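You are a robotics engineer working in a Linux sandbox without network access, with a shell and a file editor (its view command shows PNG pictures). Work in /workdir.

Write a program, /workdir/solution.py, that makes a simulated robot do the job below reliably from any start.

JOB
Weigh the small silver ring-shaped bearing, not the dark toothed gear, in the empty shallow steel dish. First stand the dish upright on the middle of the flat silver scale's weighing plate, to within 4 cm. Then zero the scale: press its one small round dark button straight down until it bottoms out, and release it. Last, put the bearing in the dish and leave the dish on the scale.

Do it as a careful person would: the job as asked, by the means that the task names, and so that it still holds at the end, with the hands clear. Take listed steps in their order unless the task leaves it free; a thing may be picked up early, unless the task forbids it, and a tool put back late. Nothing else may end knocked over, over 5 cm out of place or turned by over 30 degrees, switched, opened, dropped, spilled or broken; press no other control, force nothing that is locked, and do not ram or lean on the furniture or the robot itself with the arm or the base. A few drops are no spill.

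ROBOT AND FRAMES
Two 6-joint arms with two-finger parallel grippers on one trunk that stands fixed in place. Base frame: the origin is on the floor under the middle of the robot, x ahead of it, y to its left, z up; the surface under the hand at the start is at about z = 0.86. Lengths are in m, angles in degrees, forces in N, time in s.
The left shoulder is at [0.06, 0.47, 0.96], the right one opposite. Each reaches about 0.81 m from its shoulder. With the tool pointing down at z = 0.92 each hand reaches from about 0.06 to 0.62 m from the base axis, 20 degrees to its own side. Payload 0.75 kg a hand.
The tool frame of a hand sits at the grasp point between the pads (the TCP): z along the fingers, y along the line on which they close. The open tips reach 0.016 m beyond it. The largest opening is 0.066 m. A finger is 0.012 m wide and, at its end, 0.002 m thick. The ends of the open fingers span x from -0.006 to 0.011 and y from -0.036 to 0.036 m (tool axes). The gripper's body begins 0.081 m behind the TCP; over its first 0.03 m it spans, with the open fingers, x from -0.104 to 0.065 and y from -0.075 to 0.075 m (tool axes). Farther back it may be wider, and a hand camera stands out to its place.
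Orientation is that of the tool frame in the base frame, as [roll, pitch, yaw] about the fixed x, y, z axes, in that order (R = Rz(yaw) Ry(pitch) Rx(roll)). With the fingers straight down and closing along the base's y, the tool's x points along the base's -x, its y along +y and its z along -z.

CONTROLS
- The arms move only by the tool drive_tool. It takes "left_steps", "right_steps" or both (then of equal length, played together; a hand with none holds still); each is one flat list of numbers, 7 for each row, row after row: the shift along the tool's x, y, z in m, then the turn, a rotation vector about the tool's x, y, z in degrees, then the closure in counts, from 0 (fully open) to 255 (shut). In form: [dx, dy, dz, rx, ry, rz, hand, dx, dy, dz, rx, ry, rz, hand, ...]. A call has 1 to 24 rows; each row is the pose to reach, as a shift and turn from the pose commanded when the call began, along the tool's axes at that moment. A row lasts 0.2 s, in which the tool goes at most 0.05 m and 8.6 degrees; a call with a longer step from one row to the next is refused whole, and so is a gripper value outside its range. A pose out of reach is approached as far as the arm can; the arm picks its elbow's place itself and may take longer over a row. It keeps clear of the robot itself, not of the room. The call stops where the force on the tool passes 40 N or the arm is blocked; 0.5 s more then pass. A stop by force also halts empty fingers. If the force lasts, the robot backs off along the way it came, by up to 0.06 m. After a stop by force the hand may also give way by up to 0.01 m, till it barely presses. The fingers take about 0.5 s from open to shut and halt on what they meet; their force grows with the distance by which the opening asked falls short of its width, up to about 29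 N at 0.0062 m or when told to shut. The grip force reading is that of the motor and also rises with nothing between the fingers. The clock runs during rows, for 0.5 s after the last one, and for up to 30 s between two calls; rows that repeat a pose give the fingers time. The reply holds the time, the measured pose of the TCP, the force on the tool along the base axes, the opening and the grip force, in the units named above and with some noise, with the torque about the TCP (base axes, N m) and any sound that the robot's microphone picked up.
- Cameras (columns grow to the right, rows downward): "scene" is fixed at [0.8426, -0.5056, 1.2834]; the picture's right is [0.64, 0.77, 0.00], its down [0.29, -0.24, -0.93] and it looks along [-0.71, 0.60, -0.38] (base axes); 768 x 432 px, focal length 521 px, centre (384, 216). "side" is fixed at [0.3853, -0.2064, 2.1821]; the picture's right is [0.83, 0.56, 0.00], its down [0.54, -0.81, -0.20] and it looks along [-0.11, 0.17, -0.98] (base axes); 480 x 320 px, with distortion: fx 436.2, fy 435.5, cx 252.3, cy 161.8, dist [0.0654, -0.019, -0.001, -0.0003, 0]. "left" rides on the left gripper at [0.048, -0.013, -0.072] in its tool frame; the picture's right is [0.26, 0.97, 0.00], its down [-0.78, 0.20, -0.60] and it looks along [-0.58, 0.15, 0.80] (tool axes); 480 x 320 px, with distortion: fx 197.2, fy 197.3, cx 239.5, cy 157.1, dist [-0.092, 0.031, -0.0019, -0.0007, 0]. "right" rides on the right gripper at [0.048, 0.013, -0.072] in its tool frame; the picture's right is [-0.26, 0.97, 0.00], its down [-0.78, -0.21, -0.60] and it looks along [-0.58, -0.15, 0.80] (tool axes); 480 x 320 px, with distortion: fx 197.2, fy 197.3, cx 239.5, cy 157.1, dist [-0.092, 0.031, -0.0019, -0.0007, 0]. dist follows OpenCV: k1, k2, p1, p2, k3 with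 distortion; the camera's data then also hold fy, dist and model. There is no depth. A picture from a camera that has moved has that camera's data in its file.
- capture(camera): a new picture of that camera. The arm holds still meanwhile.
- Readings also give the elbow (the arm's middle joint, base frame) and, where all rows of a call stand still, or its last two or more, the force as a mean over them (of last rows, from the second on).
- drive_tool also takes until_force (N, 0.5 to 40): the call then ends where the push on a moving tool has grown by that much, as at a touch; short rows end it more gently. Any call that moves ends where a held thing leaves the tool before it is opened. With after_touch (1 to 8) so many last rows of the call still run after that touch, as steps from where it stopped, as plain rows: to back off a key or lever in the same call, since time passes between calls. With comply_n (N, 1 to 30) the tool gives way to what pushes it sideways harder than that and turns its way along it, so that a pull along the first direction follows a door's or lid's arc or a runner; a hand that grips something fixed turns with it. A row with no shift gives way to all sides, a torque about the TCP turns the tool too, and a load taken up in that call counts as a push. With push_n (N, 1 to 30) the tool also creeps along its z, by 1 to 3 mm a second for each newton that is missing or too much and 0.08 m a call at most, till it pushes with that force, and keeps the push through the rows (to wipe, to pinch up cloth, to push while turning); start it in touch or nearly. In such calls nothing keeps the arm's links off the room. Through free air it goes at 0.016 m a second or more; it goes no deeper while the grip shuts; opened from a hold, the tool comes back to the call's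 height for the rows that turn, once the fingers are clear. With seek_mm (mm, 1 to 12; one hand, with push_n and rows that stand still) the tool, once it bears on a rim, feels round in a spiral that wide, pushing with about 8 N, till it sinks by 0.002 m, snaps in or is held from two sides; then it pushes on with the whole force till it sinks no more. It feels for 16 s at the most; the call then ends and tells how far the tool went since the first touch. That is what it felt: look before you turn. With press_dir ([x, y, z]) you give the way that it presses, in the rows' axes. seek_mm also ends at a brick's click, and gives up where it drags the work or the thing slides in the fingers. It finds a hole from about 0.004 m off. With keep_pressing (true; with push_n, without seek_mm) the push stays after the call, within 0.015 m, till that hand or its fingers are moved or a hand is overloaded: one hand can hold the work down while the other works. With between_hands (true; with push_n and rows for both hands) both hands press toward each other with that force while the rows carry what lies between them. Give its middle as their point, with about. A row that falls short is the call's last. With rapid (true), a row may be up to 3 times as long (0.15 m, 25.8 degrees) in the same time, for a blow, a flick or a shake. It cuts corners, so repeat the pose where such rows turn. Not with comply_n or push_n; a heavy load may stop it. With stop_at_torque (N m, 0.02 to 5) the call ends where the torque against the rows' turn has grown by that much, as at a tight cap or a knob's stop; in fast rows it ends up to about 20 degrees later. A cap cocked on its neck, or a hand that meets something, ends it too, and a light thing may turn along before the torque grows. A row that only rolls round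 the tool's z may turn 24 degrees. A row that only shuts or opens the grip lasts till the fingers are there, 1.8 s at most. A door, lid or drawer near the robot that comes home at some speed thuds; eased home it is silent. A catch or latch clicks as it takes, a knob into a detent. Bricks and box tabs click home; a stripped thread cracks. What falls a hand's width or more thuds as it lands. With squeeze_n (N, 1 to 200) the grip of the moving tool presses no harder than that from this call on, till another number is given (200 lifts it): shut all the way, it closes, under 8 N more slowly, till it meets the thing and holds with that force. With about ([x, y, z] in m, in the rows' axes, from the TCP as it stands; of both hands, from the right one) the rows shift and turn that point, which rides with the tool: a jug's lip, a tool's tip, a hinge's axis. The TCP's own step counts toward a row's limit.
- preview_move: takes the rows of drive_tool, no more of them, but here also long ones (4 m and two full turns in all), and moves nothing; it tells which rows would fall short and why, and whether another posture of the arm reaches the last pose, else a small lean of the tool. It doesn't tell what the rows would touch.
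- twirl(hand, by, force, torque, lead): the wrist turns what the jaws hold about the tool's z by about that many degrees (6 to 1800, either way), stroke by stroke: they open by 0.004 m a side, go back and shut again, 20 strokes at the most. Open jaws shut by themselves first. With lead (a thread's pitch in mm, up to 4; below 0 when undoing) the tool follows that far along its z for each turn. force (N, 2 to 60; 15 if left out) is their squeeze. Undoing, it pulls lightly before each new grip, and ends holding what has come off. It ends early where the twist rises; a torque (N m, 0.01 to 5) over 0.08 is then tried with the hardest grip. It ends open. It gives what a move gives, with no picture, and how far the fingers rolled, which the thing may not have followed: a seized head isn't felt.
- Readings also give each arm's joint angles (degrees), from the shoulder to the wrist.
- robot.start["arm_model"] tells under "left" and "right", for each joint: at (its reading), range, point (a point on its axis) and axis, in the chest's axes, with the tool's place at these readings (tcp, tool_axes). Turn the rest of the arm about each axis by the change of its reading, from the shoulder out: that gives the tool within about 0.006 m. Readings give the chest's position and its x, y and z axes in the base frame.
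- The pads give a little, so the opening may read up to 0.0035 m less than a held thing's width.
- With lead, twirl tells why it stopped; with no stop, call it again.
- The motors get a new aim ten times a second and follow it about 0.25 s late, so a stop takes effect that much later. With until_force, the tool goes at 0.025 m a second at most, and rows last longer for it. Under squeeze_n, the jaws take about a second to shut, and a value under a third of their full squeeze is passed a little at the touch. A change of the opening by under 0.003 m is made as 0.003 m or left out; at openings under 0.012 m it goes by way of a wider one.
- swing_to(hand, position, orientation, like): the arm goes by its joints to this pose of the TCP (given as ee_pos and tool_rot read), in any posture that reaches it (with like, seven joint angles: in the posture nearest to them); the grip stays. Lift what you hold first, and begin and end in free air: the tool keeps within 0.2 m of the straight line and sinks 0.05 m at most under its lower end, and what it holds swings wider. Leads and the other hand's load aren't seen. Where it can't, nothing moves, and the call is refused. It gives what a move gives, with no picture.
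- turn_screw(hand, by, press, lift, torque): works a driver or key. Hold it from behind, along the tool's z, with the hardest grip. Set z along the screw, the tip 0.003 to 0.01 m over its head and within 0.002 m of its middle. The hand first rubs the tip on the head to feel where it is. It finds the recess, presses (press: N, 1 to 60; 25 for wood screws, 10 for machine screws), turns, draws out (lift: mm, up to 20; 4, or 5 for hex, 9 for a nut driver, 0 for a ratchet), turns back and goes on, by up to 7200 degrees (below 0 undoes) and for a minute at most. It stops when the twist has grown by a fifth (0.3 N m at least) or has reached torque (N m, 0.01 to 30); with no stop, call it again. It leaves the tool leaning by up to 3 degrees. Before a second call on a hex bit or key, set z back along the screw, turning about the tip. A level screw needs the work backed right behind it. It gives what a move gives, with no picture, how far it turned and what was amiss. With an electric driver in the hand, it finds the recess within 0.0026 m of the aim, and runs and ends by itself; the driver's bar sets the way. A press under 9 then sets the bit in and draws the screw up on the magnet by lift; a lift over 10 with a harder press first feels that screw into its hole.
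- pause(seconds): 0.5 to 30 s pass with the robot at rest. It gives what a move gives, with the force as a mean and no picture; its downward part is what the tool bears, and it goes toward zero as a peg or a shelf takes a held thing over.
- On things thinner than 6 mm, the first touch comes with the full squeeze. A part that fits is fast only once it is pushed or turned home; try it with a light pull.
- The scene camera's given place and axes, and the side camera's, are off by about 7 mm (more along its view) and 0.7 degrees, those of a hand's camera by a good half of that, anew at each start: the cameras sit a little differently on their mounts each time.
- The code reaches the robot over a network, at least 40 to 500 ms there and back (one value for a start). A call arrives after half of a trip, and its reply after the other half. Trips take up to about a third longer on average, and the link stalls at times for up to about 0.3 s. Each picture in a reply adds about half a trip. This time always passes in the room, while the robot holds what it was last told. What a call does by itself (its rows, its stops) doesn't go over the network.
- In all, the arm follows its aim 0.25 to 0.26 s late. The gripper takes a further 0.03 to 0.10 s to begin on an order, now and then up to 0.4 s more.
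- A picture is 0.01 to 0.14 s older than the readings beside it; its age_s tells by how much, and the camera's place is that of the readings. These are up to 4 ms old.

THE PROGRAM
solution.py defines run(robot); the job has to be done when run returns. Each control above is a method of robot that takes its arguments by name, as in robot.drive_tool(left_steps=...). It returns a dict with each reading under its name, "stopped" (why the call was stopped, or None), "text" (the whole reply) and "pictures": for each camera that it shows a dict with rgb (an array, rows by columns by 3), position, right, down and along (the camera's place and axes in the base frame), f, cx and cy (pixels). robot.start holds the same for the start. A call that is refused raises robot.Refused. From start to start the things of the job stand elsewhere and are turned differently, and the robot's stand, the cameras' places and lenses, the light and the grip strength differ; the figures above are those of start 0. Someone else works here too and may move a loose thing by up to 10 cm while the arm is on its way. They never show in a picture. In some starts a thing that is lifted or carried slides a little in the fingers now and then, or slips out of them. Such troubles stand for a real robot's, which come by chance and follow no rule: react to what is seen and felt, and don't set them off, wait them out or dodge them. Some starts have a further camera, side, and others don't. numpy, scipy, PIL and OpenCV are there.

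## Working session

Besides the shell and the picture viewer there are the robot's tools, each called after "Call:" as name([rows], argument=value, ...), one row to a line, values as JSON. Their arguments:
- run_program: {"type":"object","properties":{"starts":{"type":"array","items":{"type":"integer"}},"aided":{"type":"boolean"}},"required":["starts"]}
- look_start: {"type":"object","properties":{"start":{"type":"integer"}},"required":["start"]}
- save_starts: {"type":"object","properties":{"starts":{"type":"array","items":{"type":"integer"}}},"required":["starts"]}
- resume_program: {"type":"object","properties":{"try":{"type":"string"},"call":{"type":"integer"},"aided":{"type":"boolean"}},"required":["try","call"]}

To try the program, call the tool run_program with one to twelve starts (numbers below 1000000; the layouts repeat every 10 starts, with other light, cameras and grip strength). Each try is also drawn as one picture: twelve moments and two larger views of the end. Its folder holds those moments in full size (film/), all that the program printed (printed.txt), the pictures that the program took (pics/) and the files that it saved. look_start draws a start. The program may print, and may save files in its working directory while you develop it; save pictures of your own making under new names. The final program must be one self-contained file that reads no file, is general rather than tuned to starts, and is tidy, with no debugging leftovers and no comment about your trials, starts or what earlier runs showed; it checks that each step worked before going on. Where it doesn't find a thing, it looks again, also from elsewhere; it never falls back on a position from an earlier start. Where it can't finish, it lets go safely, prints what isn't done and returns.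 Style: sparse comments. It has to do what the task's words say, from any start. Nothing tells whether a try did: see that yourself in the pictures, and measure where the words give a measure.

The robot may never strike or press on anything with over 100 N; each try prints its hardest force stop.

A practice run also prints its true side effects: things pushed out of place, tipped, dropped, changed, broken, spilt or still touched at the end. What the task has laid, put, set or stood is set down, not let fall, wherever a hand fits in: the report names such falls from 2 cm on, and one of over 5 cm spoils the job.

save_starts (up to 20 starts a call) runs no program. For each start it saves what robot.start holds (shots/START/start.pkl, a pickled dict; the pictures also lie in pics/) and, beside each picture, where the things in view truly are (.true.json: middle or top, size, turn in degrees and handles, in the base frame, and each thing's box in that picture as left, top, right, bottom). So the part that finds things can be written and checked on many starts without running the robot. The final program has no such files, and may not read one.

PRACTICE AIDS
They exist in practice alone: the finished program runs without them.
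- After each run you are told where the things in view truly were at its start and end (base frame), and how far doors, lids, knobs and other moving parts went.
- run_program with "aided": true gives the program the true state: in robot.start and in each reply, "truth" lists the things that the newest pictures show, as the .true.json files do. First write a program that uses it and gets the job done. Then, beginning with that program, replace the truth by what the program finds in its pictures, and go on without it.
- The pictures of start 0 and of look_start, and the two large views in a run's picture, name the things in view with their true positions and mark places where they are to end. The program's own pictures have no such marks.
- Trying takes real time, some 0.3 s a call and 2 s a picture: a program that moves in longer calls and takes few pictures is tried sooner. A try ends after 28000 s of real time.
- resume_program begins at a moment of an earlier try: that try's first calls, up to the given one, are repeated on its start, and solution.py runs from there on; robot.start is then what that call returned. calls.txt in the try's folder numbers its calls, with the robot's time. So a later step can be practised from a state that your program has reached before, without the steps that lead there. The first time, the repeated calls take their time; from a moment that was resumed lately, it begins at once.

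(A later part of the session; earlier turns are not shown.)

View /workdir/dev/m_scene.png

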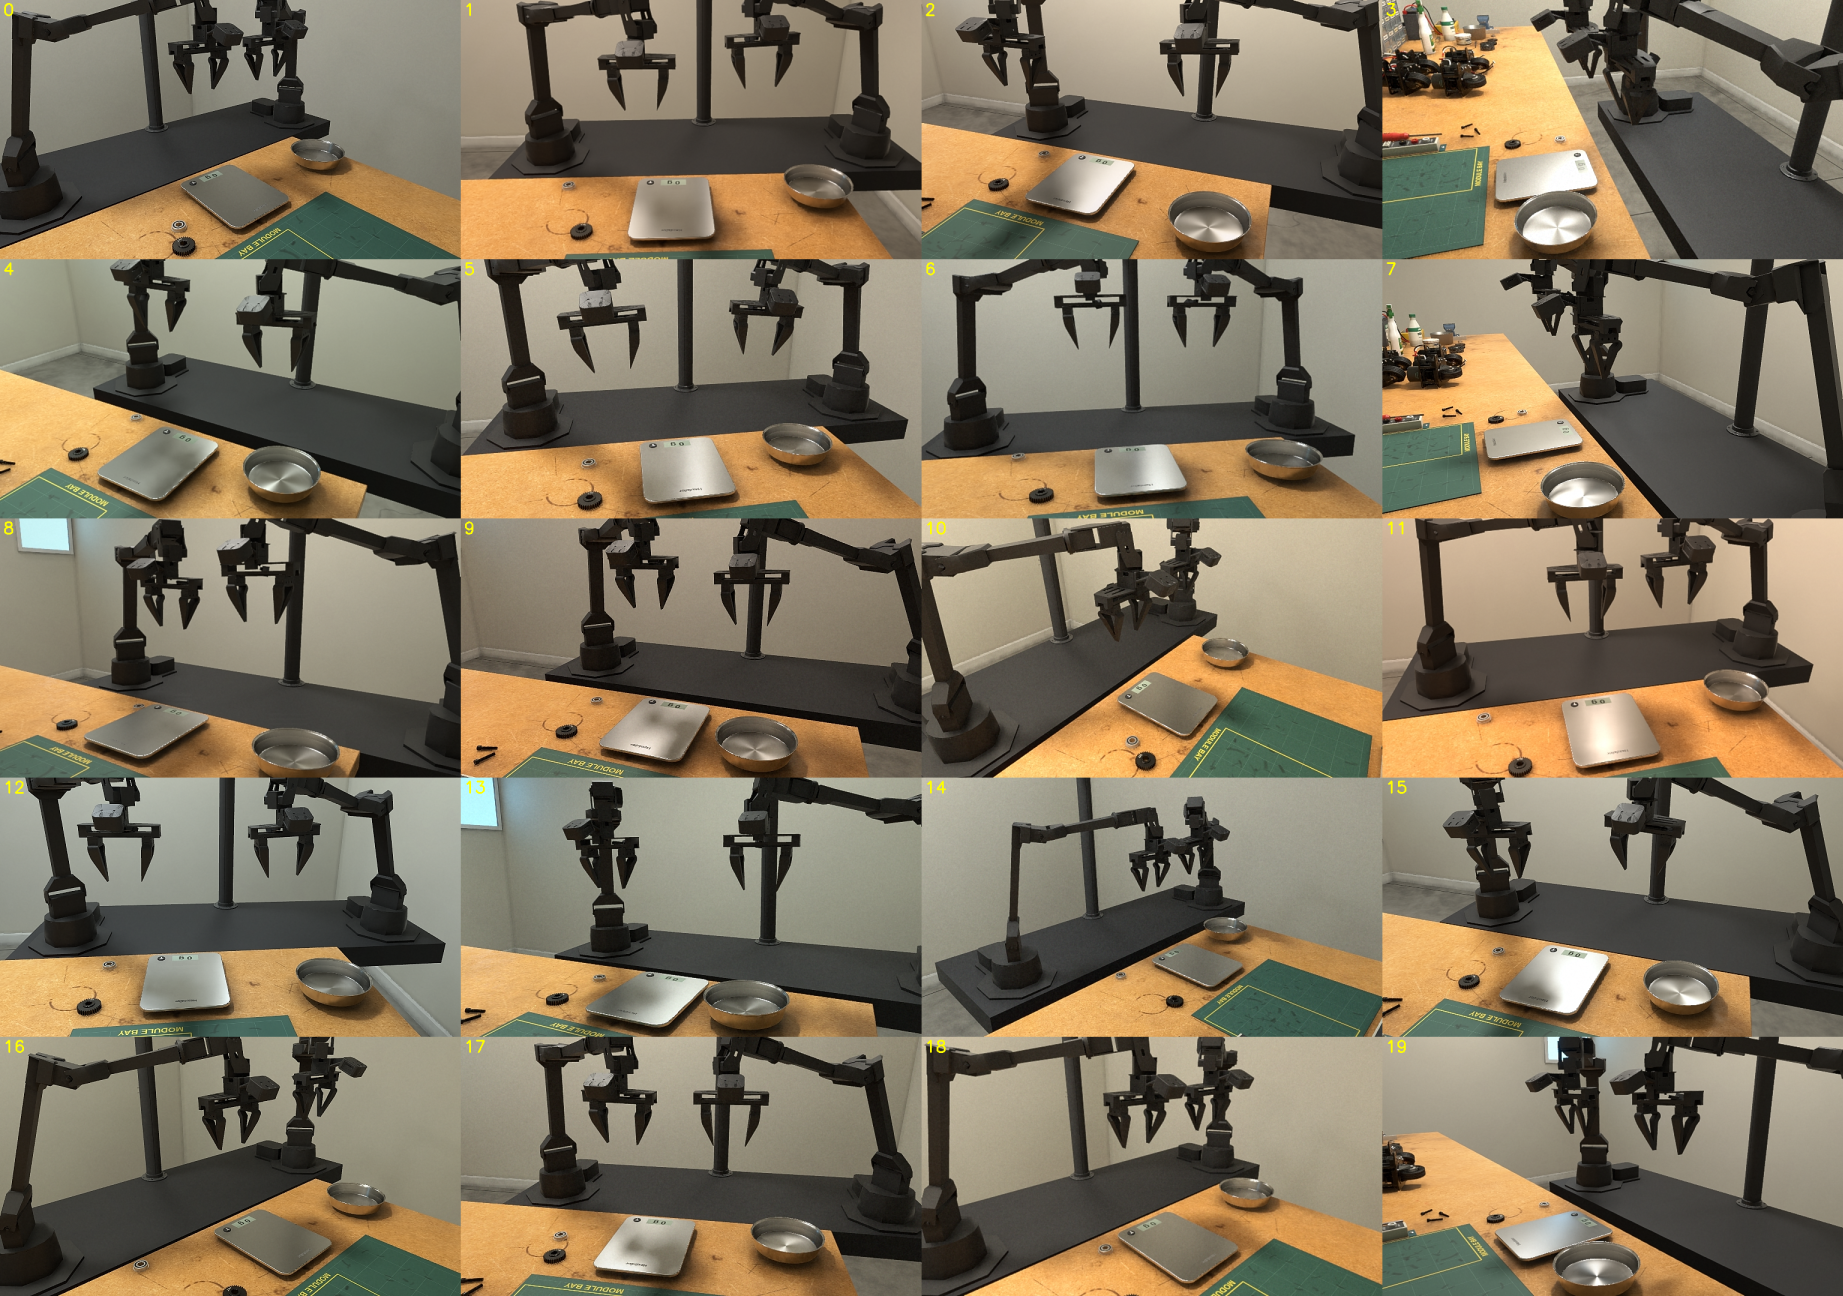

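View /workdir/dev/m_right.png

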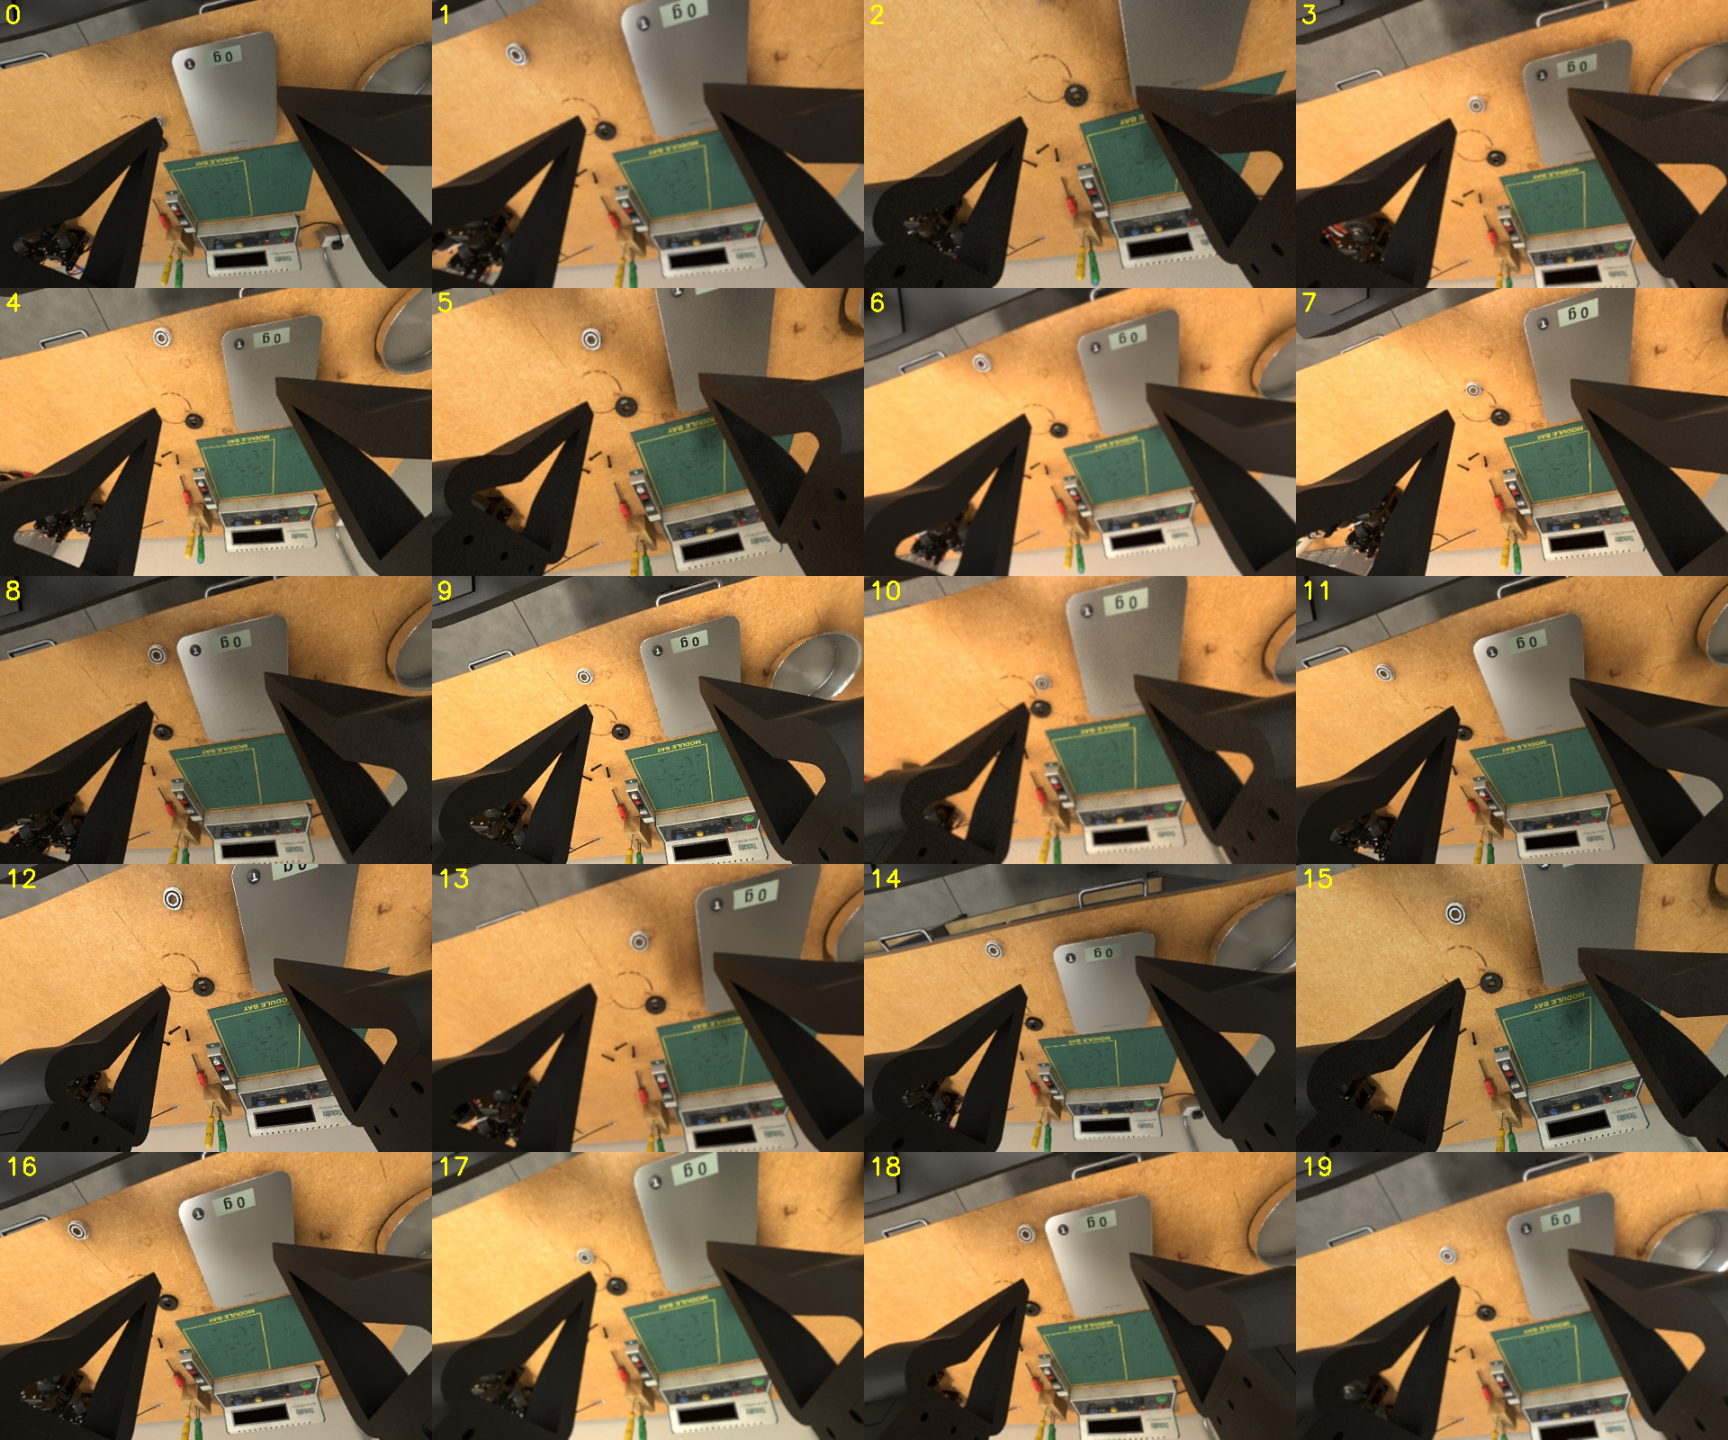

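View /workdir/dev/m_side.png

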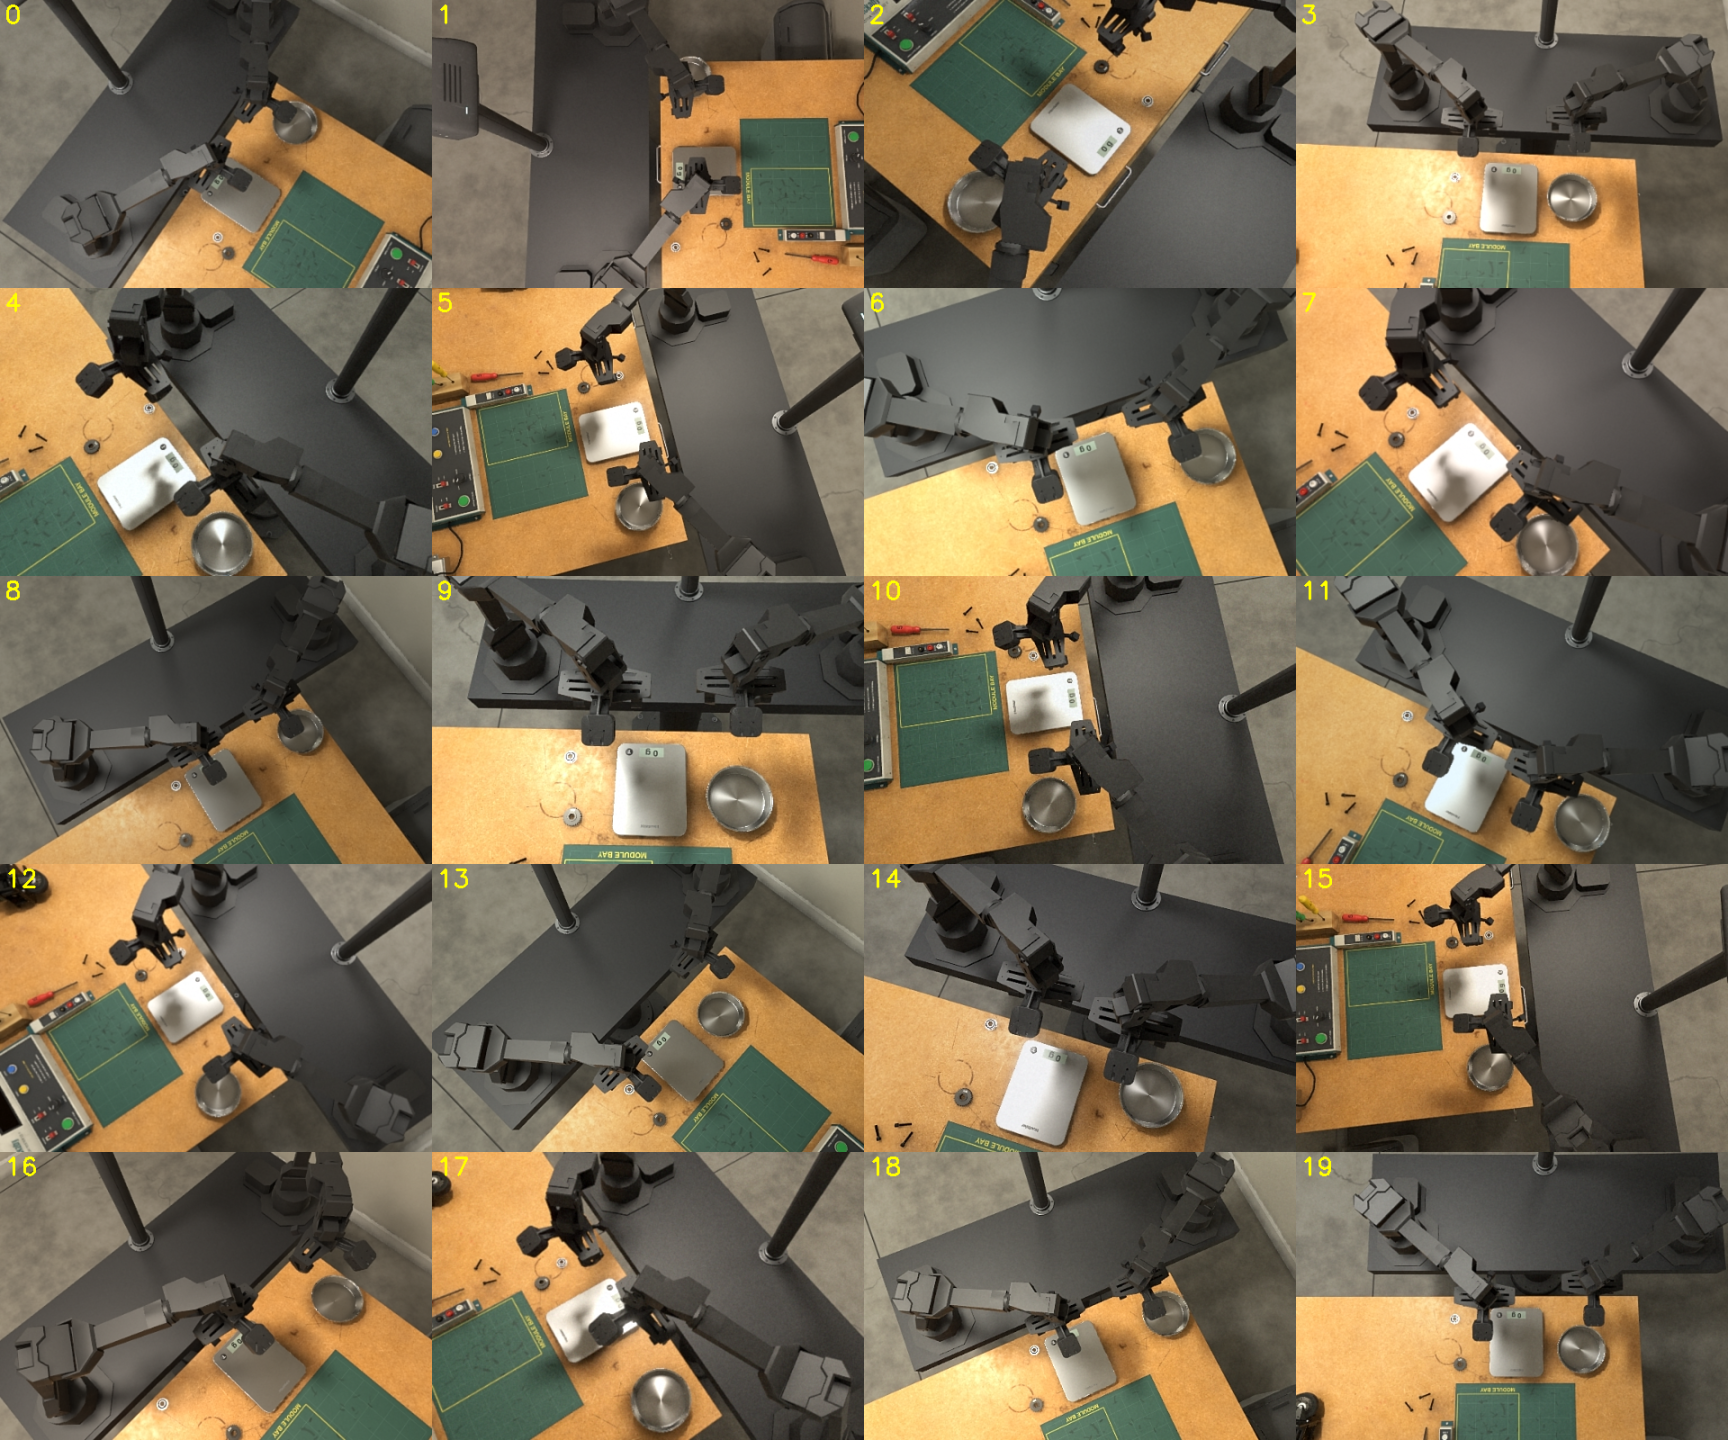

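```bash
cd /workdir && cat > dev/cams.py <<'E'
import pickle, numpy as np
from scipy.spatial.transform import Rotation as Ro
np.set_printoptions(precision=4,suppress=True,linewidth=200)
for i in range(20):
    s=pickle.load(open(f'shots/{i}/start.pkl','rb'))
    for h in ['right','left']:
        p=s['pictures'][h]
        R=Ro.from_euler('xyz',s[h+'_tool_rot'],degrees=True).as_matrix()
        print(i,h[0],np.array(s[h+'_tool_rot']),R.T@(p['position']-s[h+'_ee_pos']),R.T@p['along'],p['f'],p['cx'],p['cy'],p.get('dist'),p.get('model'))
    p=s['pictures']['scene']; print('    scene',p['f'],p['cx'],p['cy'],p.get('dist'),p.get('model'), s['arm_model']['left']['point'][1])
E
python3 dev/cams.py
```

```text
0 r [-179.5   -0.3 -179.9] [ 0.0481  0.0116 -0.0722] [-0.5765 -0.1529  0.8027] 197.2 239.5 157.1 [-0.092   0.031  -0.0019 -0.0007  0.    ] radial
0 l [179.5  -0.4 180. ] [ 0.0481 -0.013  -0.0724] [-0.577   0.1524  0.8024] 197.2 239.5 157.1 [-0.092   0.031  -0.0019 -0.0007  0.    ] radial
    scene 520.6 384.0 216.0 None None [0.06, 0.47, 0.0]
1 r [-179.5   -0.4 -179.9] [ 0.0497  0.0134 -0.0723] [-0.5769 -0.1552  0.802 ] 197.2 239.5 157.1 [-0.092   0.031  -0.0019 -0.0007  0.    ] radial
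1 l [ 179.4   -0.3 -180. ] [ 0.0485 -0.0127 -0.0722] [-0.577   0.1516  0.8025] 197.2 239.5 157.1 [-0.092   0.031  -0.0019 -0.0007  0.    ] radial
    scene 593.5 384.0 216.0 None None [0.06, 0.47, 0.0]
2 r [-179.8   -0.5  180. ] [ 0.0491  0.0119 -0.0723] [-0.577  -0.1538  0.8021] 197.2 239.5 157.1 [-0.092   0.031  -0.0019 -0.0007  0.    ] radial
2 l [ 179.4   -0.3 -180. ] [ 0.0484 -0.0127 -0.0727] [-0.5768  0.1504  0.8029] 197.2 239.5 157.1 [-0.092   0.031  -0.0019 -0.0007  0.    ] radial
    scene 593.5 384.0 216.0 None None [0.06, 0.47, 0.0]
3 r [-179.6   -0.3 -179.9] [ 0.0492  0.0136 -0.0717] [-0.5767 -0.1541  0.8023] 197.2 239.5 157.1 [-0.092   0.031  -0.0019 -0.0007  0.    ] radial
3 l [179.3  -0.3 180. ] [ 0.0484 -0.0126 -0.0722] [-0.5761  0.1523  0.803 ] 197.2 239.5 157.1 [-0.092   0.031  -0.0019 -0.0007  0.    ] radial
    scene 593.5 384.0 216.0 None None [0.06, 0.47, 0.0]
4 r [-179.7   -0.4 -179.9] [ 0.0495  0.0122 -0.0721] [-0.5781 -0.1543  0.8012] 197.2 239.5 157.1 [-0.092   0.031  -0.0019 -0.0007  0.    ] radial
4 l [179.5  -0.4 180. ] [ 0.0484 -0.0129 -0.0723] [-0.5781  0.1531  0.8015] 197.2 239.5 157.1 [-0.092   0.031  -0.0019 -0.0007  0.    ] radial
    scene 593.5 384.0 216.0 None None [0.06, 0.47, 0.0]
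5 r [-179.5   -0.4 -179.9] [ 0.05    0.0125 -0.0718] [-0.5764 -0.1518  0.803 ] 197.2 239.5 157.1 [-0.092   0.031  -0.0019 -0.0007  0.    ] radial
5 l [179.5  -0.3 179.9] [ 0.0484 -0.013  -0.0722] [-0.5765  0.1538  0.8025] 197.2 239.5 157.1 [-0.092   0.031  -0.0019 -0.0007  0.    ] radial
    scene 579.8 384.0 216.0 None None [0.06, 0.47, 0.0]
6 r [-179.5   -0.2  180. ] [ 0.049   0.0117 -0.072 ] [-0.5771 -0.1525  0.8023] 197.2 239.5 157.1 [-0.092   0.031  -0.0019 -0.0007  0.    ] radial
6 l [ 179.5   -0.2 -180. ] [ 0.0483 -0.013  -0.0722] [-0.5765  0.1526  0.8028] 197.2 239.5 157.1 [-0.092   0.031  -0.0019 -0.0007  0.    ] radial
    scene 593.5 384.0 216.0 None None [0.06, 0.47, 0.0]
7 r [-179.6   -0.4 -179.9] [ 0.0483  0.014  -0.0722] [-0.5754 -0.1533  0.8034] 197.2 239.5 157.1 [-0.092   0.031  -0.0019 -0.0007  0.    ] radial
7 l [179.3  -0.3 180. ] [ 0.0483 -0.0126 -0.0725] [-0.5747  0.1524  0.804 ] 197.2 239.5 157.1 [-0.092   0.031  -0.0019 -0.0007  0.    ] radial
    scene 593.5 384.0 216.0 None None [0.06, 0.47, 0.0]
8 r [-179.5   -0.3 -179.9] [ 0.0496  0.0134 -0.0722] [-0.5783 -0.1526  0.8013] 197.2 239.5 157.1 [-0.092   0.031  -0.0019 -0.0007  0.    ] radial
8 l [179.4  -0.3 179.9] [ 0.0486 -0.0124 -0.0724] [-0.5781  0.1516  0.8017] 197.2 239.5 157.1 [-0.092   0.031  -0.0019 -0.0007  0.    ] radial
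    scene 593.5 384.0 216.0 None None [0.06, 0.47, 0.0]
9 r [-179.5   -0.3 -179.9] [ 0.0474  0.0116 -0.0719] [-0.5751 -0.1514  0.804 ] 197.2 239.5 157.1 [-0.092   0.031  -0.0019 -0.0007  0.    ] radial
9 l [ 179.3   -0.3 -180. ] [ 0.048  -0.0125 -0.0721] [-0.5753  0.154   0.8033] 197.2 239.5 157.1 [-0.092   0.031  -0.0019 -0.0007  0.    ] radial
    scene 586.3 384.0 216.0 None None [0.06, 0.47, 0.0]
10 r [-179.7   -0.3  180. ] [ 0.0495  0.0122 -0.0719] [-0.5769 -0.1505  0.8028] 197.2 239.5 157.1 [-0.092   0.031  -0.0019 -0.0007  0.    ] radial
10 l [ 179.4   -0.4 -180. ] [ 0.0485 -0.0128 -0.0722] [-0.5768  0.1544  0.8023] 197.2 239.5 157.1 [-0.092   0.031  -0.0019 -0.0007  0.    ] radial
    scene 482.5 384.0 216.0 None None [0.06, 0.47, 0.0]
11 r [-179.4   -0.3 -179.9] [ 0.0494  0.0135 -0.0719] [-0.5769 -0.1527  0.8023] 197.2 239.5 157.1 [-0.092   0.031  -0.0019 -0.0007  0.    ] radial
11 l [ 179.3   -0.4 -180. ] [ 0.0481 -0.0126 -0.0722] [-0.5771  0.1513  0.8026] 197.2 239.5 157.1 [-0.092   0.031  -0.0019 -0.0007  0.    ] radial
    scene 593.5 384.0 216.0 None None [0.06, 0.47, 0.0]
12 r [-179.9   -0.4 -179.9] [ 0.0477  0.0139 -0.072 ] [-0.5771 -0.1547  0.8019] 197.2 239.5 157.1 [-0.092   0.031  -0.0019 -0.0007  0.    ] radial
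12 l [ 179.4   -0.3 -180. ] [ 0.0485 -0.0127 -0.0724] [-0.5765  0.1508  0.803 ] 197.2 239.5 157.1 [-0.092   0.031  -0.0019 -0.0007  0.    ] radial
    scene 593.5 384.0 216.0 None None [0.06, 0.47, 0.0]
13 r [-179.6   -0.3 -179.8] [ 0.0473  0.012  -0.0718] [-0.5759 -0.1528  0.8031] 197.2 239.5 157.1 [-0.092   0.031  -0.0019 -0.0007  0.    ] radial
13 l [179.3  -0.3 180. ] [ 0.0482 -0.0128 -0.0724] [-0.5758  0.153   0.8031] 197.2 239.5 157.1 [-0.092   0.031  -0.0019 -0.0007  0.    ] radial
    scene 585.3 384.0 216.0 None None [0.06, 0.47, 0.0]
14 r [-179.5   -0.3 -179.9] [ 0.0495  0.0136 -0.0721] [-0.5778 -0.1531  0.8018] 197.2 239.5 157.1 [-0.092   0.031  -0.0019 -0.0007  0.    ] radial
14 l [179.4  -0.4 179.9] [ 0.0487 -0.0127 -0.0723] [-0.5777  0.1519  0.802 ] 197.2 239.5 157.1 [-0.092   0.031  -0.0019 -0.0007  0.    ] radial
    scene 593.5 384.0 216.0 None None [0.06, 0.47, 0.0]
15 r [-179.5   -0.4 -179.9] [ 0.0495  0.014  -0.0718] [-0.5765 -0.1527  0.8027] 197.2 239.5 157.1 [-0.092   0.031  -0.0019 -0.0007  0.    ] radial
15 l [179.4  -0.3 180. ] [ 0.0485 -0.0129 -0.0725] [-0.5765  0.1527  0.8027] 197.2 239.5 157.1 [-0.092   0.031  -0.0019 -0.0007  0.    ] radial
    scene 593.5 384.0 216.0 None None [0.06, 0.47, 0.0]
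16 r [-179.4   -0.4 -180. ] [ 0.0475  0.0137 -0.0719] [-0.5773 -0.1531  0.8021] 197.2 239.5 157.1 [-0.092   0.031  -0.0019 -0.0007  0.    ] radial
16 l [ 179.6   -0.4 -180. ] [ 0.0483 -0.0125 -0.0725] [-0.5771  0.1518  0.8024] 197.2 239.5 157.1 [-0.092   0.031  -0.0019 -0.0007  0.    ] radial
    scene 575.4 384.0 216.0 None None [0.06, 0.47, 0.0]
17 r [-179.5   -0.4 -179.9] [ 0.0469  0.0118 -0.0719] [-0.5768 -0.1531  0.8025] 197.2 239.5 157.1 [-0.092   0.031  -0.0019 -0.0007  0.    ] radial
17 l [179.3  -0.4 180. ] [ 0.0483 -0.013  -0.0722] [-0.5783  0.1528  0.8013] 197.2 239.5 157.1 [-0.092   0.031  -0.0019 -0.0007  0.    ] radial
    scene 593.5 384.0 216.0 None None [0.06, 0.47, 0.0]
18 r [-179.4   -0.2 -179.9] [ 0.0481  0.0114 -0.0721] [-0.5753 -0.1529  0.8035] 197.2 239.5 157.1 [-0.092   0.031  -0.0019 -0.0007  0.    ] radial
18 l [179.5  -0.2 179.9] [ 0.0484 -0.0126 -0.0724] [-0.5752  0.1529  0.8036] 197.2 239.5 157.1 [-0.092   0.031  -0.0019 -0.0007  0.    ] radial
    scene 511.3 384.0 216.0 None None [0.06, 0.47, 0.0]
19 r [-179.4   -0.4 -179.9] [ 0.0472  0.0121 -0.0721] [-0.5771 -0.1538  0.8021] 197.2 239.5 157.1 [-0.092   0.031  -0.0019 -0.0007  0.    ] radial
19 l [ 179.4   -0.2 -180. ] [ 0.0484 -0.0127 -0.0724] [-0.5765  0.1517  0.8029] 197.2 239.5 157.1 [-0.092   0.031  -0.0019 -0.0007  0.    ] radial
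    scene 580.9 384.0 216.0 None None [0.06, 0.47, 0.0]
```

```bash
cd /workdir && cat > solution.py <<'E'
import numpy as np, pickle, time
from scipy.spatial.transform import Rotation as Ro
np.set_printoptions(precision=4,suppress=True,linewidth=200)
LOG=[]
def down(yaw=0,pitch=0):
    return Ro.from_euler('z',yaw,degrees=True).as_matrix()@Ro.from_euler('y',pitch,degrees=True).as_matrix()@np.diag([-1.,1,-1])
class Arm:
    def __init__(s,robot,h):
        s.r=robot; s.h=h; s.grip=0; s.take(robot.start)
    def take(s,o):
        s.o=o; s.p=np.array(o[s.h+'_ee_pos']); s.R=Ro.from_euler('xyz',o[s.h+'_tool_rot'],degrees=True).as_matrix()
        s.f=np.array(o[s.h+'_wrist_force']); s.w=o[s.h+'_grip_width']
    def move(s,p,R=None,v=0.03,hold=0,tag='',**kw):
        R=s.R if R is None else R
        d=s.R.T@(np.array(p)-s.p); w=Ro.from_matrix(s.R.T@R).as_rotvec(degrees=True)
        n=int(min(24-hold,max(1,np.ceil(np.linalg.norm(d)/v),np.ceil(np.linalg.norm(w)/7))))
        rows=[]
        for k in list(range(1,n+1))+[n]*hold:
            rows+=list(d*k/n)+list(w*k/n)+[s.grip]
        o=s.r.drive_tool(**{s.h+'_steps':[float(x) for x in rows]},**kw)
        s.take(o); LOG.append((tag,s.h,o))
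        print(tag,s.h,'t',o['time'],'err',(s.p-p)*1000,Ro.from_matrix(s.R@R.T).as_rotvec(degrees=True).round(1),'f',s.f,'w',s.w,o[s.h+'_grasp_force'],o['stopped'],list(o['pictures']))
        return o
def run(robot):
    print(robot.start['truth'])
    T={t['name']:t for t in (robot.start['truth']['things'] if isinstance(robot.start['truth'],dict) else robot.start['truth'])}
    L=Arm(robot,'left'); R=Arm(robot,'right')
    b=np.array(T['parts scale tare button']['centre'])
    o=L.move([0.25,0.3,1.1],down(),tag='park')
    print(o['text'])
    print({k:v for k,v in o.items() if k not in('pictures','text')})
    for dz in [0.15,0.10,0.06,0.035]:
        for k in range(3):
            R.move(b+[0,0,dz],down(),tag='btn%g'%dz)
        o=robot.capture(camera='right'); LOG.append(('cap','right',o))
    R.grip=255
    R.move(R.p,hold=3,tag='shut')
    o=robot.capture(camera='right'); LOG.append(('cap','right',o))
    o=robot.capture(camera='scene'); LOG.append(('cap','scene',o))
    print(o['text'])
    for k in range(8):
        R.move(R.p+[0.002,0,0],tag='stepx')
    for k in range(8):
        R.move(R.p+[-0.002,0,0],tag='stepx-')
    pickle.dump(LOG,open('log.pkl','wb'))
E
```

```text
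(no output)
```

Call:
run_program(starts=[0], aided=true)

```text
start 0: the program ran to its end; ended at 29 s after 36 calls; force stops 0; side effects: none; picture: runs/002_start0/film.png
truly, at the start (base frame, m): steel parts dish middle [0.391, 0.199, 0.881], turned -58.0 degrees; parts scale pan top [0.388, -0.1, 0.878], turned -90.0 degrees; parts scale tare button middle [0.284, -0.155, 0.879], slid to -0.0 (shut 0.0, open 0.002); flanged bearing middle [0.384, -0.257, 0.864], turned -32.0 degrees; parts scale middle [0.37, -0.1, 0.869], turned -90.0 degrees; spur gear middle [0.44, -0.28, 0.866], turned -90.0 degrees; gear drawer middle [0.455, -0.06, 0.71], slid to 0.0 (shut 0.0, open 0.4)
truly, at the end (base frame, m): steel parts dish middle [0.391, 0.199, 0.881], turned -58.0 degrees; parts scale pan top [0.388, -0.1, 0.878], turned -90.0 degrees; parts scale tare button middle [0.284, -0.155, 0.879], slid to -0.0 (shut 0.0, open 0.002); flanged bearing middle [0.384, -0.257, 0.864], turned -32.0 degrees; parts scale middle [0.37, -0.1, 0.869], turned -90.0 degrees; spur gear middle [0.44, -0.28, 0.866], turned -90.0 degrees; gear drawer middle [0.455, -0.06, 0.71], slid to 0.0 (shut 0.0, open 0.4); rubber test mat middle [0.655, -0.103, 0.861], turned -90.0 degrees
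truly, parts that move: parts scale tare button slides from 0 (shut) to 2 (open) mm: -0 at the start, -0 to -0 on the way, -0 at the end; gear drawer slides from 0 (shut) to 400 (open) mm: 0 at the start, 0 to 0 on the way, 0 at the end
-0.1 -0.6 -0.1] [ 0.2 -0.1  0.1] f [ 7.6 10.   2. ] w 0.066 0.0 None []
btn0.1 right t 6.3 err [-0.6 -0.6 13.8] [ 1.4 -0.9 -0.4] f [1.6 1.1 5.9] w 0.066 0.1 None []
btn0.1 right t 7.2 err [ 0.5 -0.3  1.2] [ 0.2 -0.4 -0.3] f [1.4 0.9 5.7] w 0.066 0.1 None []
btn0.1 right t 8.0 err [ 0.4 -0.2 -1.6] [-0.2 -0.2 -0.1] f [-2.  -3.2  3. ] w 0.066 0.1 None []
btn0.06 right t 9.2 err [-0.6  1.1  1.5] [-0.2  0.4  0.5] f [0.1 2.  5.5] w 0.066 0.1 None []
btn0.06 right t 10.0 err [-0.9  0.6 -2.8] [-0.   0.2  0.2] f [1.3 3.3 6.1] w 0.066 0.1 None []
btn0.06 right t 10.9 err [ 0.   0.1 -2.9] [-0.   0.2  0.1] f [-0.1 -0.1 -0.5] w 0.066 0.0 None []
btn0.035 right t 11.9 err [ 0.  -0.2  6. ] [ 0.5 -0.2 -0.2] f [0.  1.7 7.7] w 0.066 0.0 None []
btn0.035 right t 12.7 err [ 0.8 -0.9 -1.5] [-0.1 -0.2 -0.3] f [0.4 0.9 7. ] w 0.066 0.0 None []
btn0.035 right t 13.5 err [ 0.1 -2.4 -2.7] [-0.5  0.1 -0.1] f [ -7.3 -11.   -2.6] w 0.066 0.0 None []
shut right t 15.5 err [0.1 0.3 0. ] [0. 0. 0.] f [ 0.5 -0.4  2.5] w 0.0 22.2 None []
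taken
stepx right t 16.7 err [-2.   0.1 -0.1] [0. 0. 0.] f [-4.3 -5.6  1. ] w 0.0 21.9 None []
stepx right t 17.6 err [-1.1  0.  -0.2] [0. 0. 0.] f [-8.1 -9.9  0.2] w 0.0 22.3 None []
stepx right t 18.4 err [ 0.1  0.6 -0.1] [0. 0. 0.] f [ -8.8 -10.4  -1.1] w 0.0 22.2 None []
stepx right t 19.2 err [-0.5 -0.2 -0.3] [ 0.1 -0.1  0.1] f [-7.9 -9.9 -0.5] w 0.0 21.9 None []
stepx right t 20.1 err [ 1.1  0.2 -0.1] [0. 0. 0.] f [ -9.  -10.2  -0.8] w 0.0 22.2 None []
stepx right t 20.9 err [-0.1 -0.4  0. ] [0.1 0.  0. ] f [ -9.1 -10.1  -1.9] w 0.0 22.0 None []
stepx right t 21.7 err [ 0.6  0.7 -0.2] [-0.  -0.1 -0.1] f [ -8.2 -10.4  -1.7] w 0.0 21.9 None []
stepx right t 22.6 err [-0.8 -0.6  0.3] [0. 0. 0.] f [ -9.  -10.7  -2.8] w 0.0 22.3 None []
stepx- right t 23.4 err [ 2.4 -0.1 -0.2] [0.  0.1 0. ] f [-4.9 -7.6 -0.5] w 0.0 22.1 None []
stepx- right t 24.2 err [1.5 0.5 0. ] [0. 0. 0.] f [-1.1 -4.5  0.1] w 0.0 22.1 None []
stepx- right t 25.0 err [ 0.4  1.3 -0.2] [0. 0. 0.] f [1.5 1.  2.6] w 0.0 22.1 None []
stepx- right t 25.9 err [-0.4  0.1 -0.9] [-0.2  0.1  0. ] f [4.3 5.3 3. ] w 0.0 22.2 None []
stepx- right t 26.7 err [-0.2 -0.7 -1.4] [-0.3  0.2  0. ] f [5.  4.9 1.6] w 0.0 22.3 None []
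stepx- right t 27.5 err [-0.8 -0.4 -1.7] [-0.2  0.2  0. ] f [7.  7.2 1.7] w 0.0 21.9 None []
stepx- right t 28.4 err [ 0.5 -0.4 -1.2] [-0.2  0.1  0. ] f [7.2 8.6 0.4] w 0.0 22.2 None []
stepx- right t 29.2 err [ 0.1  0.7 -0.4] [-0.   0.  -0.1] f [7.9 8.6 0.9] w 0.0 22.1 None []
```

```bash
cd /workdir && ls runs/002_start0 runs/002_start0/pics runs/002_start0/film; head -c 6000 runs/002_start0/printed.txt | cut -c1-1500; head -8 runs/002_start0/calls.txt | cut -c1-200
```

```text
runs/002_start0:
calls.txt
film
film.png
log.pkl
pics
printed.txt
solution.py

runs/002_start0/film:
00_0s.png
01_5s.png
02_5s.png
03_11s.png
04_11s.png
05_16s.png
06_16s.png
07_21s.png
08_21s.png
09_27s.png
10_27s.png
11_29s.png

runs/002_start0/pics:
000_left.json
000_left.png
000_right.json
000_right.png
000_scene.json
000_scene.png
000_side.json
000_side.png
006_right.json
006_right.png
010_right.json
010_right.png
015_right.json
015_right.png
019_right.json
019_right.png
021_right.json
021_right.png
022_scene.json
022_scene.png
[{'name': 'steel parts dish', 'centre': [0.391, 0.199, 0.881], 'size': [0.15, 0.146, 0.042], 'yaw': -58.0, 'tilt': 0, 'foot_top_z': [0.86, 0.902]}, {'name': 'parts scale pan', 'top': [0.388, -0.1, 0.878], 'size': [0.146, 0.14], 'yaw': -90.0}, {'name': 'parts scale tare button', 'centre': [0.284, -0.155, 0.879], 'handles': [[0.284, -0.155, 0.881]], 'moves': 'slides', 'axis': [0.0, 0.0, -1.0], 'now': -0.0, 'shut_open': [0.0, 0.002]}, {'name': 'flanged bearing', 'centre': [0.384, -0.257, 0.864], 'size': [0.03, 0.03, 0.009], 'yaw': -32.0, 'tilt': 0, 'foot_top_z': [0.86, 0.869]}, {'name': 'parts scale', 'centre': [0.37, -0.1, 0.869], 'size': [0.17, 0.22, 0.018], 'yaw': -90.0, 'tilt': 0, 'foot_top_z': [0.86, 0.878]}, {'name': 'spur gear', 'centre': [0.44, -0.28, 0.866],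 'size': [0.043, 0.043, 0.012], 'yaw': -90.0, 'tilt': 0, 'foot_top_z': [0.86, 0.872]}, {'name': 'gear drawer', 'centre': [0.455, -0.06, 0.71], 'handles': [[0.207, -0.06, 0.724]], 'moves': 'slides', 'axis': [-1.0, 0.0, 0.0], 'now': 0.0, 'shut_open': [0.0, 0.4]}]
park left t 2.0 err [ 1.7 -3.5 -1.6] [ 0.1  0.6 -0.1] f [ 8.4 -8.9  7.7] w 0.066 0.1 None []
time: 2.0
left_ee_pos: [0.2517, 0.2965, 1.0984]
left_tool_rot: [179.9, -0.6, 179.9]
left_wrist_force: [8.4, -8.9, 7.7]
left_ft_torque: [0.28, 0.21, 0.05]
left_grip_width: 0.066
left_grasp_force: 0.1
left_joint angles: [41.9, -18.3, 0.0, 101.7, 0.4, 97.2, 41.7]
left_elbow: [0.032, 0.4949, 1.2642]
right_ee_pos: [0.2688, -0.1099, 1.1166]
right_tool_rot: [-179.5, -0.3, -179.9]
right_wrist_force: [-5.6, -10.1, -9.1]
right_ft_torque: [0.4, -0.11, 0.04]
right_grip_width: 0.066
right_grasp_force: 0.0
right_joint angles: [59.9, 13.7, 0.0, 61.0, 0.0, 105.9, 59.8]
right_elbow: [0.125, -0.359, 1.2369]
left joints allow a turn about the tool's z of: [210.0, -130.0]
chest position: [-0.0001, -0.0, 0.9599]
chest axes: [[1.0, 0.0, 0.0], [0.0, 1.0, 0.0], [0.0, 0.0, 1.0]]
{'stopped': None, 'time': 2.0, 'left_ee_pos': [0.2517, 0.2965, 1.0984], 'left_tool_rot': [179.9, -0.6, 179.9], 'left_wrist_force': [8.4, -8.9, 7.7], 'left_ft_torque': [0.28, 0.21, 0.05], 'left_grip_width': 0.066, 'left_grasp_force': 0.1, 'left_joint angles': [41.9, -18.3, 0.0, 101.7, 0.4, 97.2, 41.7], 'left_elbow': [0.032, 0.4949, 1.2642], 'right_ee_pos': [0.2688, -0.1099, 1.1166], 'right_tool_rot': [-179.5, -0.3, -179.9], 'right_wrist_force': [-5.6, -10.1, -9.1], 'right_ft_torque': [0.4, -0.11, 0.04], 'right_grip_width': 0.066, 'right_grasp_force': 0.0, 'right_joint angles': [59.9, 13.7, 0.0, 61.0, 0.0, 105.9, 59.8], 'right_elbow': [0.125, -0.359, 1.2369], "left joints allow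 a turn about the tool's z of": [210.0, -130.0], 'chest position': [-0.0001, -0.0, 0.9599], 'chest axes': [[1.0, 0.0, 0.0], [0.0, 1.0, 0.0], [0.0, 0.0, 1.0]], 'truth': [{'name': 'steel parts dish', 'centre': [0.391, 0.199, 0.881], 'size': [0.15, 0.146, 0.042], 'yaw': -58.0, 'tilt': 0, 'foot_top_z': [0.86, 0.902]}, {'name': 'parts scale pan', 'top': [0.388, -0.1, 0.878], 'size': [0.146, 0.14], 'yaw': -90.0}, {'name': 'parts scale tare button', 'centre': [0.284, -0.155, 0.879], 'handles': [[0.284, -0.155, 0.881]], 'moves': 'slides', 'axis': [0.0, 0.0, -1.0], 'now': -0.0, 'shut_open': [0.0, 0.002]}, {'name': 'flanged bearing', 'centre': [0.384, -0.257, 0.864], 'size': [0.03, 0.03, 0.009], 'yaw': -32.0, 'tilt': 0, 'foot_top_z': [0.86, 0.869]}, {'name': 'parts scale', 'centre': [0.37, -0.1, 0.869], 'size': [0.
btn0.15 right t 3.5 err [ 1.   2.2 -7.1] [-1.   1.   0.1] f [ 8.6 12.8  3.9] w 0.066 0.0 None []
btn0.15 right t 4.3 err [ 0.  -0.5 -0.1] [ 0.1 -0.1  0.1] f [ 8.6 12.3  4.4] w 0.066 0.1 None []
btn0.15 right t 5.1 err [-0.1 -0.6 -0.1] [ 0.2 -0.1  0.1] f [ 7.6 10.   2. ] w 0.066 0.0 None []
btn0.1 right t 6.3 err [-0.6 -0.6 13.8] [ 1.4 -0.9 -0.4] f [1.6 1.1 5.9] w 0.066 0.1 None []
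btn0.1 right t 7.2 err [ 0.5 -0.3  1.2] [ 0.2 -0.4 -0.3] f [1.4 0.9 5.7] w 0.066 0.1 None []
btn0.1 right t 8.0 err [ 0.4 -0.2 -1.6] [-0.2 -0.2 -0.1] f [-2.  -3.2  3. ] w 0.066 0.1 None []
btn0.06 right t 9.2 err [-0.6  1.1  1.5] [-0.2  0.4  0.5] f [0.1 2.  5.5] w 0.066 0.1 None []
btn0.06 right t 10.0 err [-0.9  0.6 -2.8] [-0.   0.2  0.2] f [1.3 3.3 6.1] w 0.066 0.1 None []
btn0.06 right t 10.9 err [ 0.   0.1 -2.9] [-0.   0.2  0.1] f [-0.1 -0.1 -0.5] w 0.066 0.0 None []
btn0.035 right t 11.9 err [ 0.  -0.2  6. ] [ 0.5 -0.2 -0.2] f [0.  1.7 7.7] w 0.066 0.0 None []
btn0.035 right t 12.7 err [ 0.8 -0.9 -1.5] [-0.1 -0.2 -0.3] f [0.4 0.9 7. ] w 0.066 0.0 None []
btn0.035 right t 13.5 err [ 0.1 -2.4 -2.7] [-0.5  0.1 -0.1] f [ -7.3 -11.   -2.6] w 0.066 0.0 None []
shut right t 15.5 err [0.1 0.3 0. ] [0. 0. 0.] f [ 0.5 -0.4  2.5] w 0.0 22.2 None []
taken
stepx right t 16.7 err [-2.   0.1 -0.1] [0. 0. 0.] f [-4.3 -5.6  1. ] w 0.0 21.9 None []
stepx right t 17.6 err [-1.1  0.  -0.2] [0. 0. 0.] f [-8.1 -9.9  0.2] w 0.0 22.3 None []
stepx right t 18.4 err [ 0.1  0.6 -0.1] [0. 0. 0.] f [ -8.8 -10.4  -1.1] w 0.0 22.2 None []
stepx right t 19.2 err [-0.5 -0.2 -0.3] [ 0.1 -0.1  0.1] f [-7.9 -9.9 -0.5] w 0.0 21.9 None []
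stepx right t 20.1 err [ 1.1  0.2 -0.1] [0. 0. 0.] f [ -9.  -10.2  -0.8] w 0.0 22.2 None []
stepx right t 20.9 err [-0.1 -0.4  0. ] [0.1 0.  0. ] f [ -9.1 -10.1  -1.9] w 0.0 22.0 None []
stepx right t 21.7 err [ 0.6  0.7 -0.2] [-0.  -0.1 -0.1] f [ -8.2 -10.4  -1.7] w 0.0 21.9 None []
stepx right t 22.6 err [-0.8 -0.6  0.3] [0. 0. 0.] f [ -9.  -10.7  -2.8] w 0.0 22.3 None []
stepx- right t 23.4 err [ 2.4 -0.1 -0.2] [0.  0.1 0. ] f [-4.9 -7.6 -0.5] w 0.0 22.1 None []
stepx- right t 24.2 err [1.5 0.5 0. ] [0. 0. 0.] f [-1.1 -4.5  0.1] w 0.0 22.1 None []
stepx- right t 25.0 err [ 0.4  1.3 -0.2] [0. 0. 0.
1 2.0 s drive_tool
2 3.5 s drive_tool
3 4.3 s drive_tool
4 5.1 s drive_tool
5 5.3 s capture
6 6.3 s drive_tool
7 7.2 s drive_tool
8 8.0 s drive_tool
```

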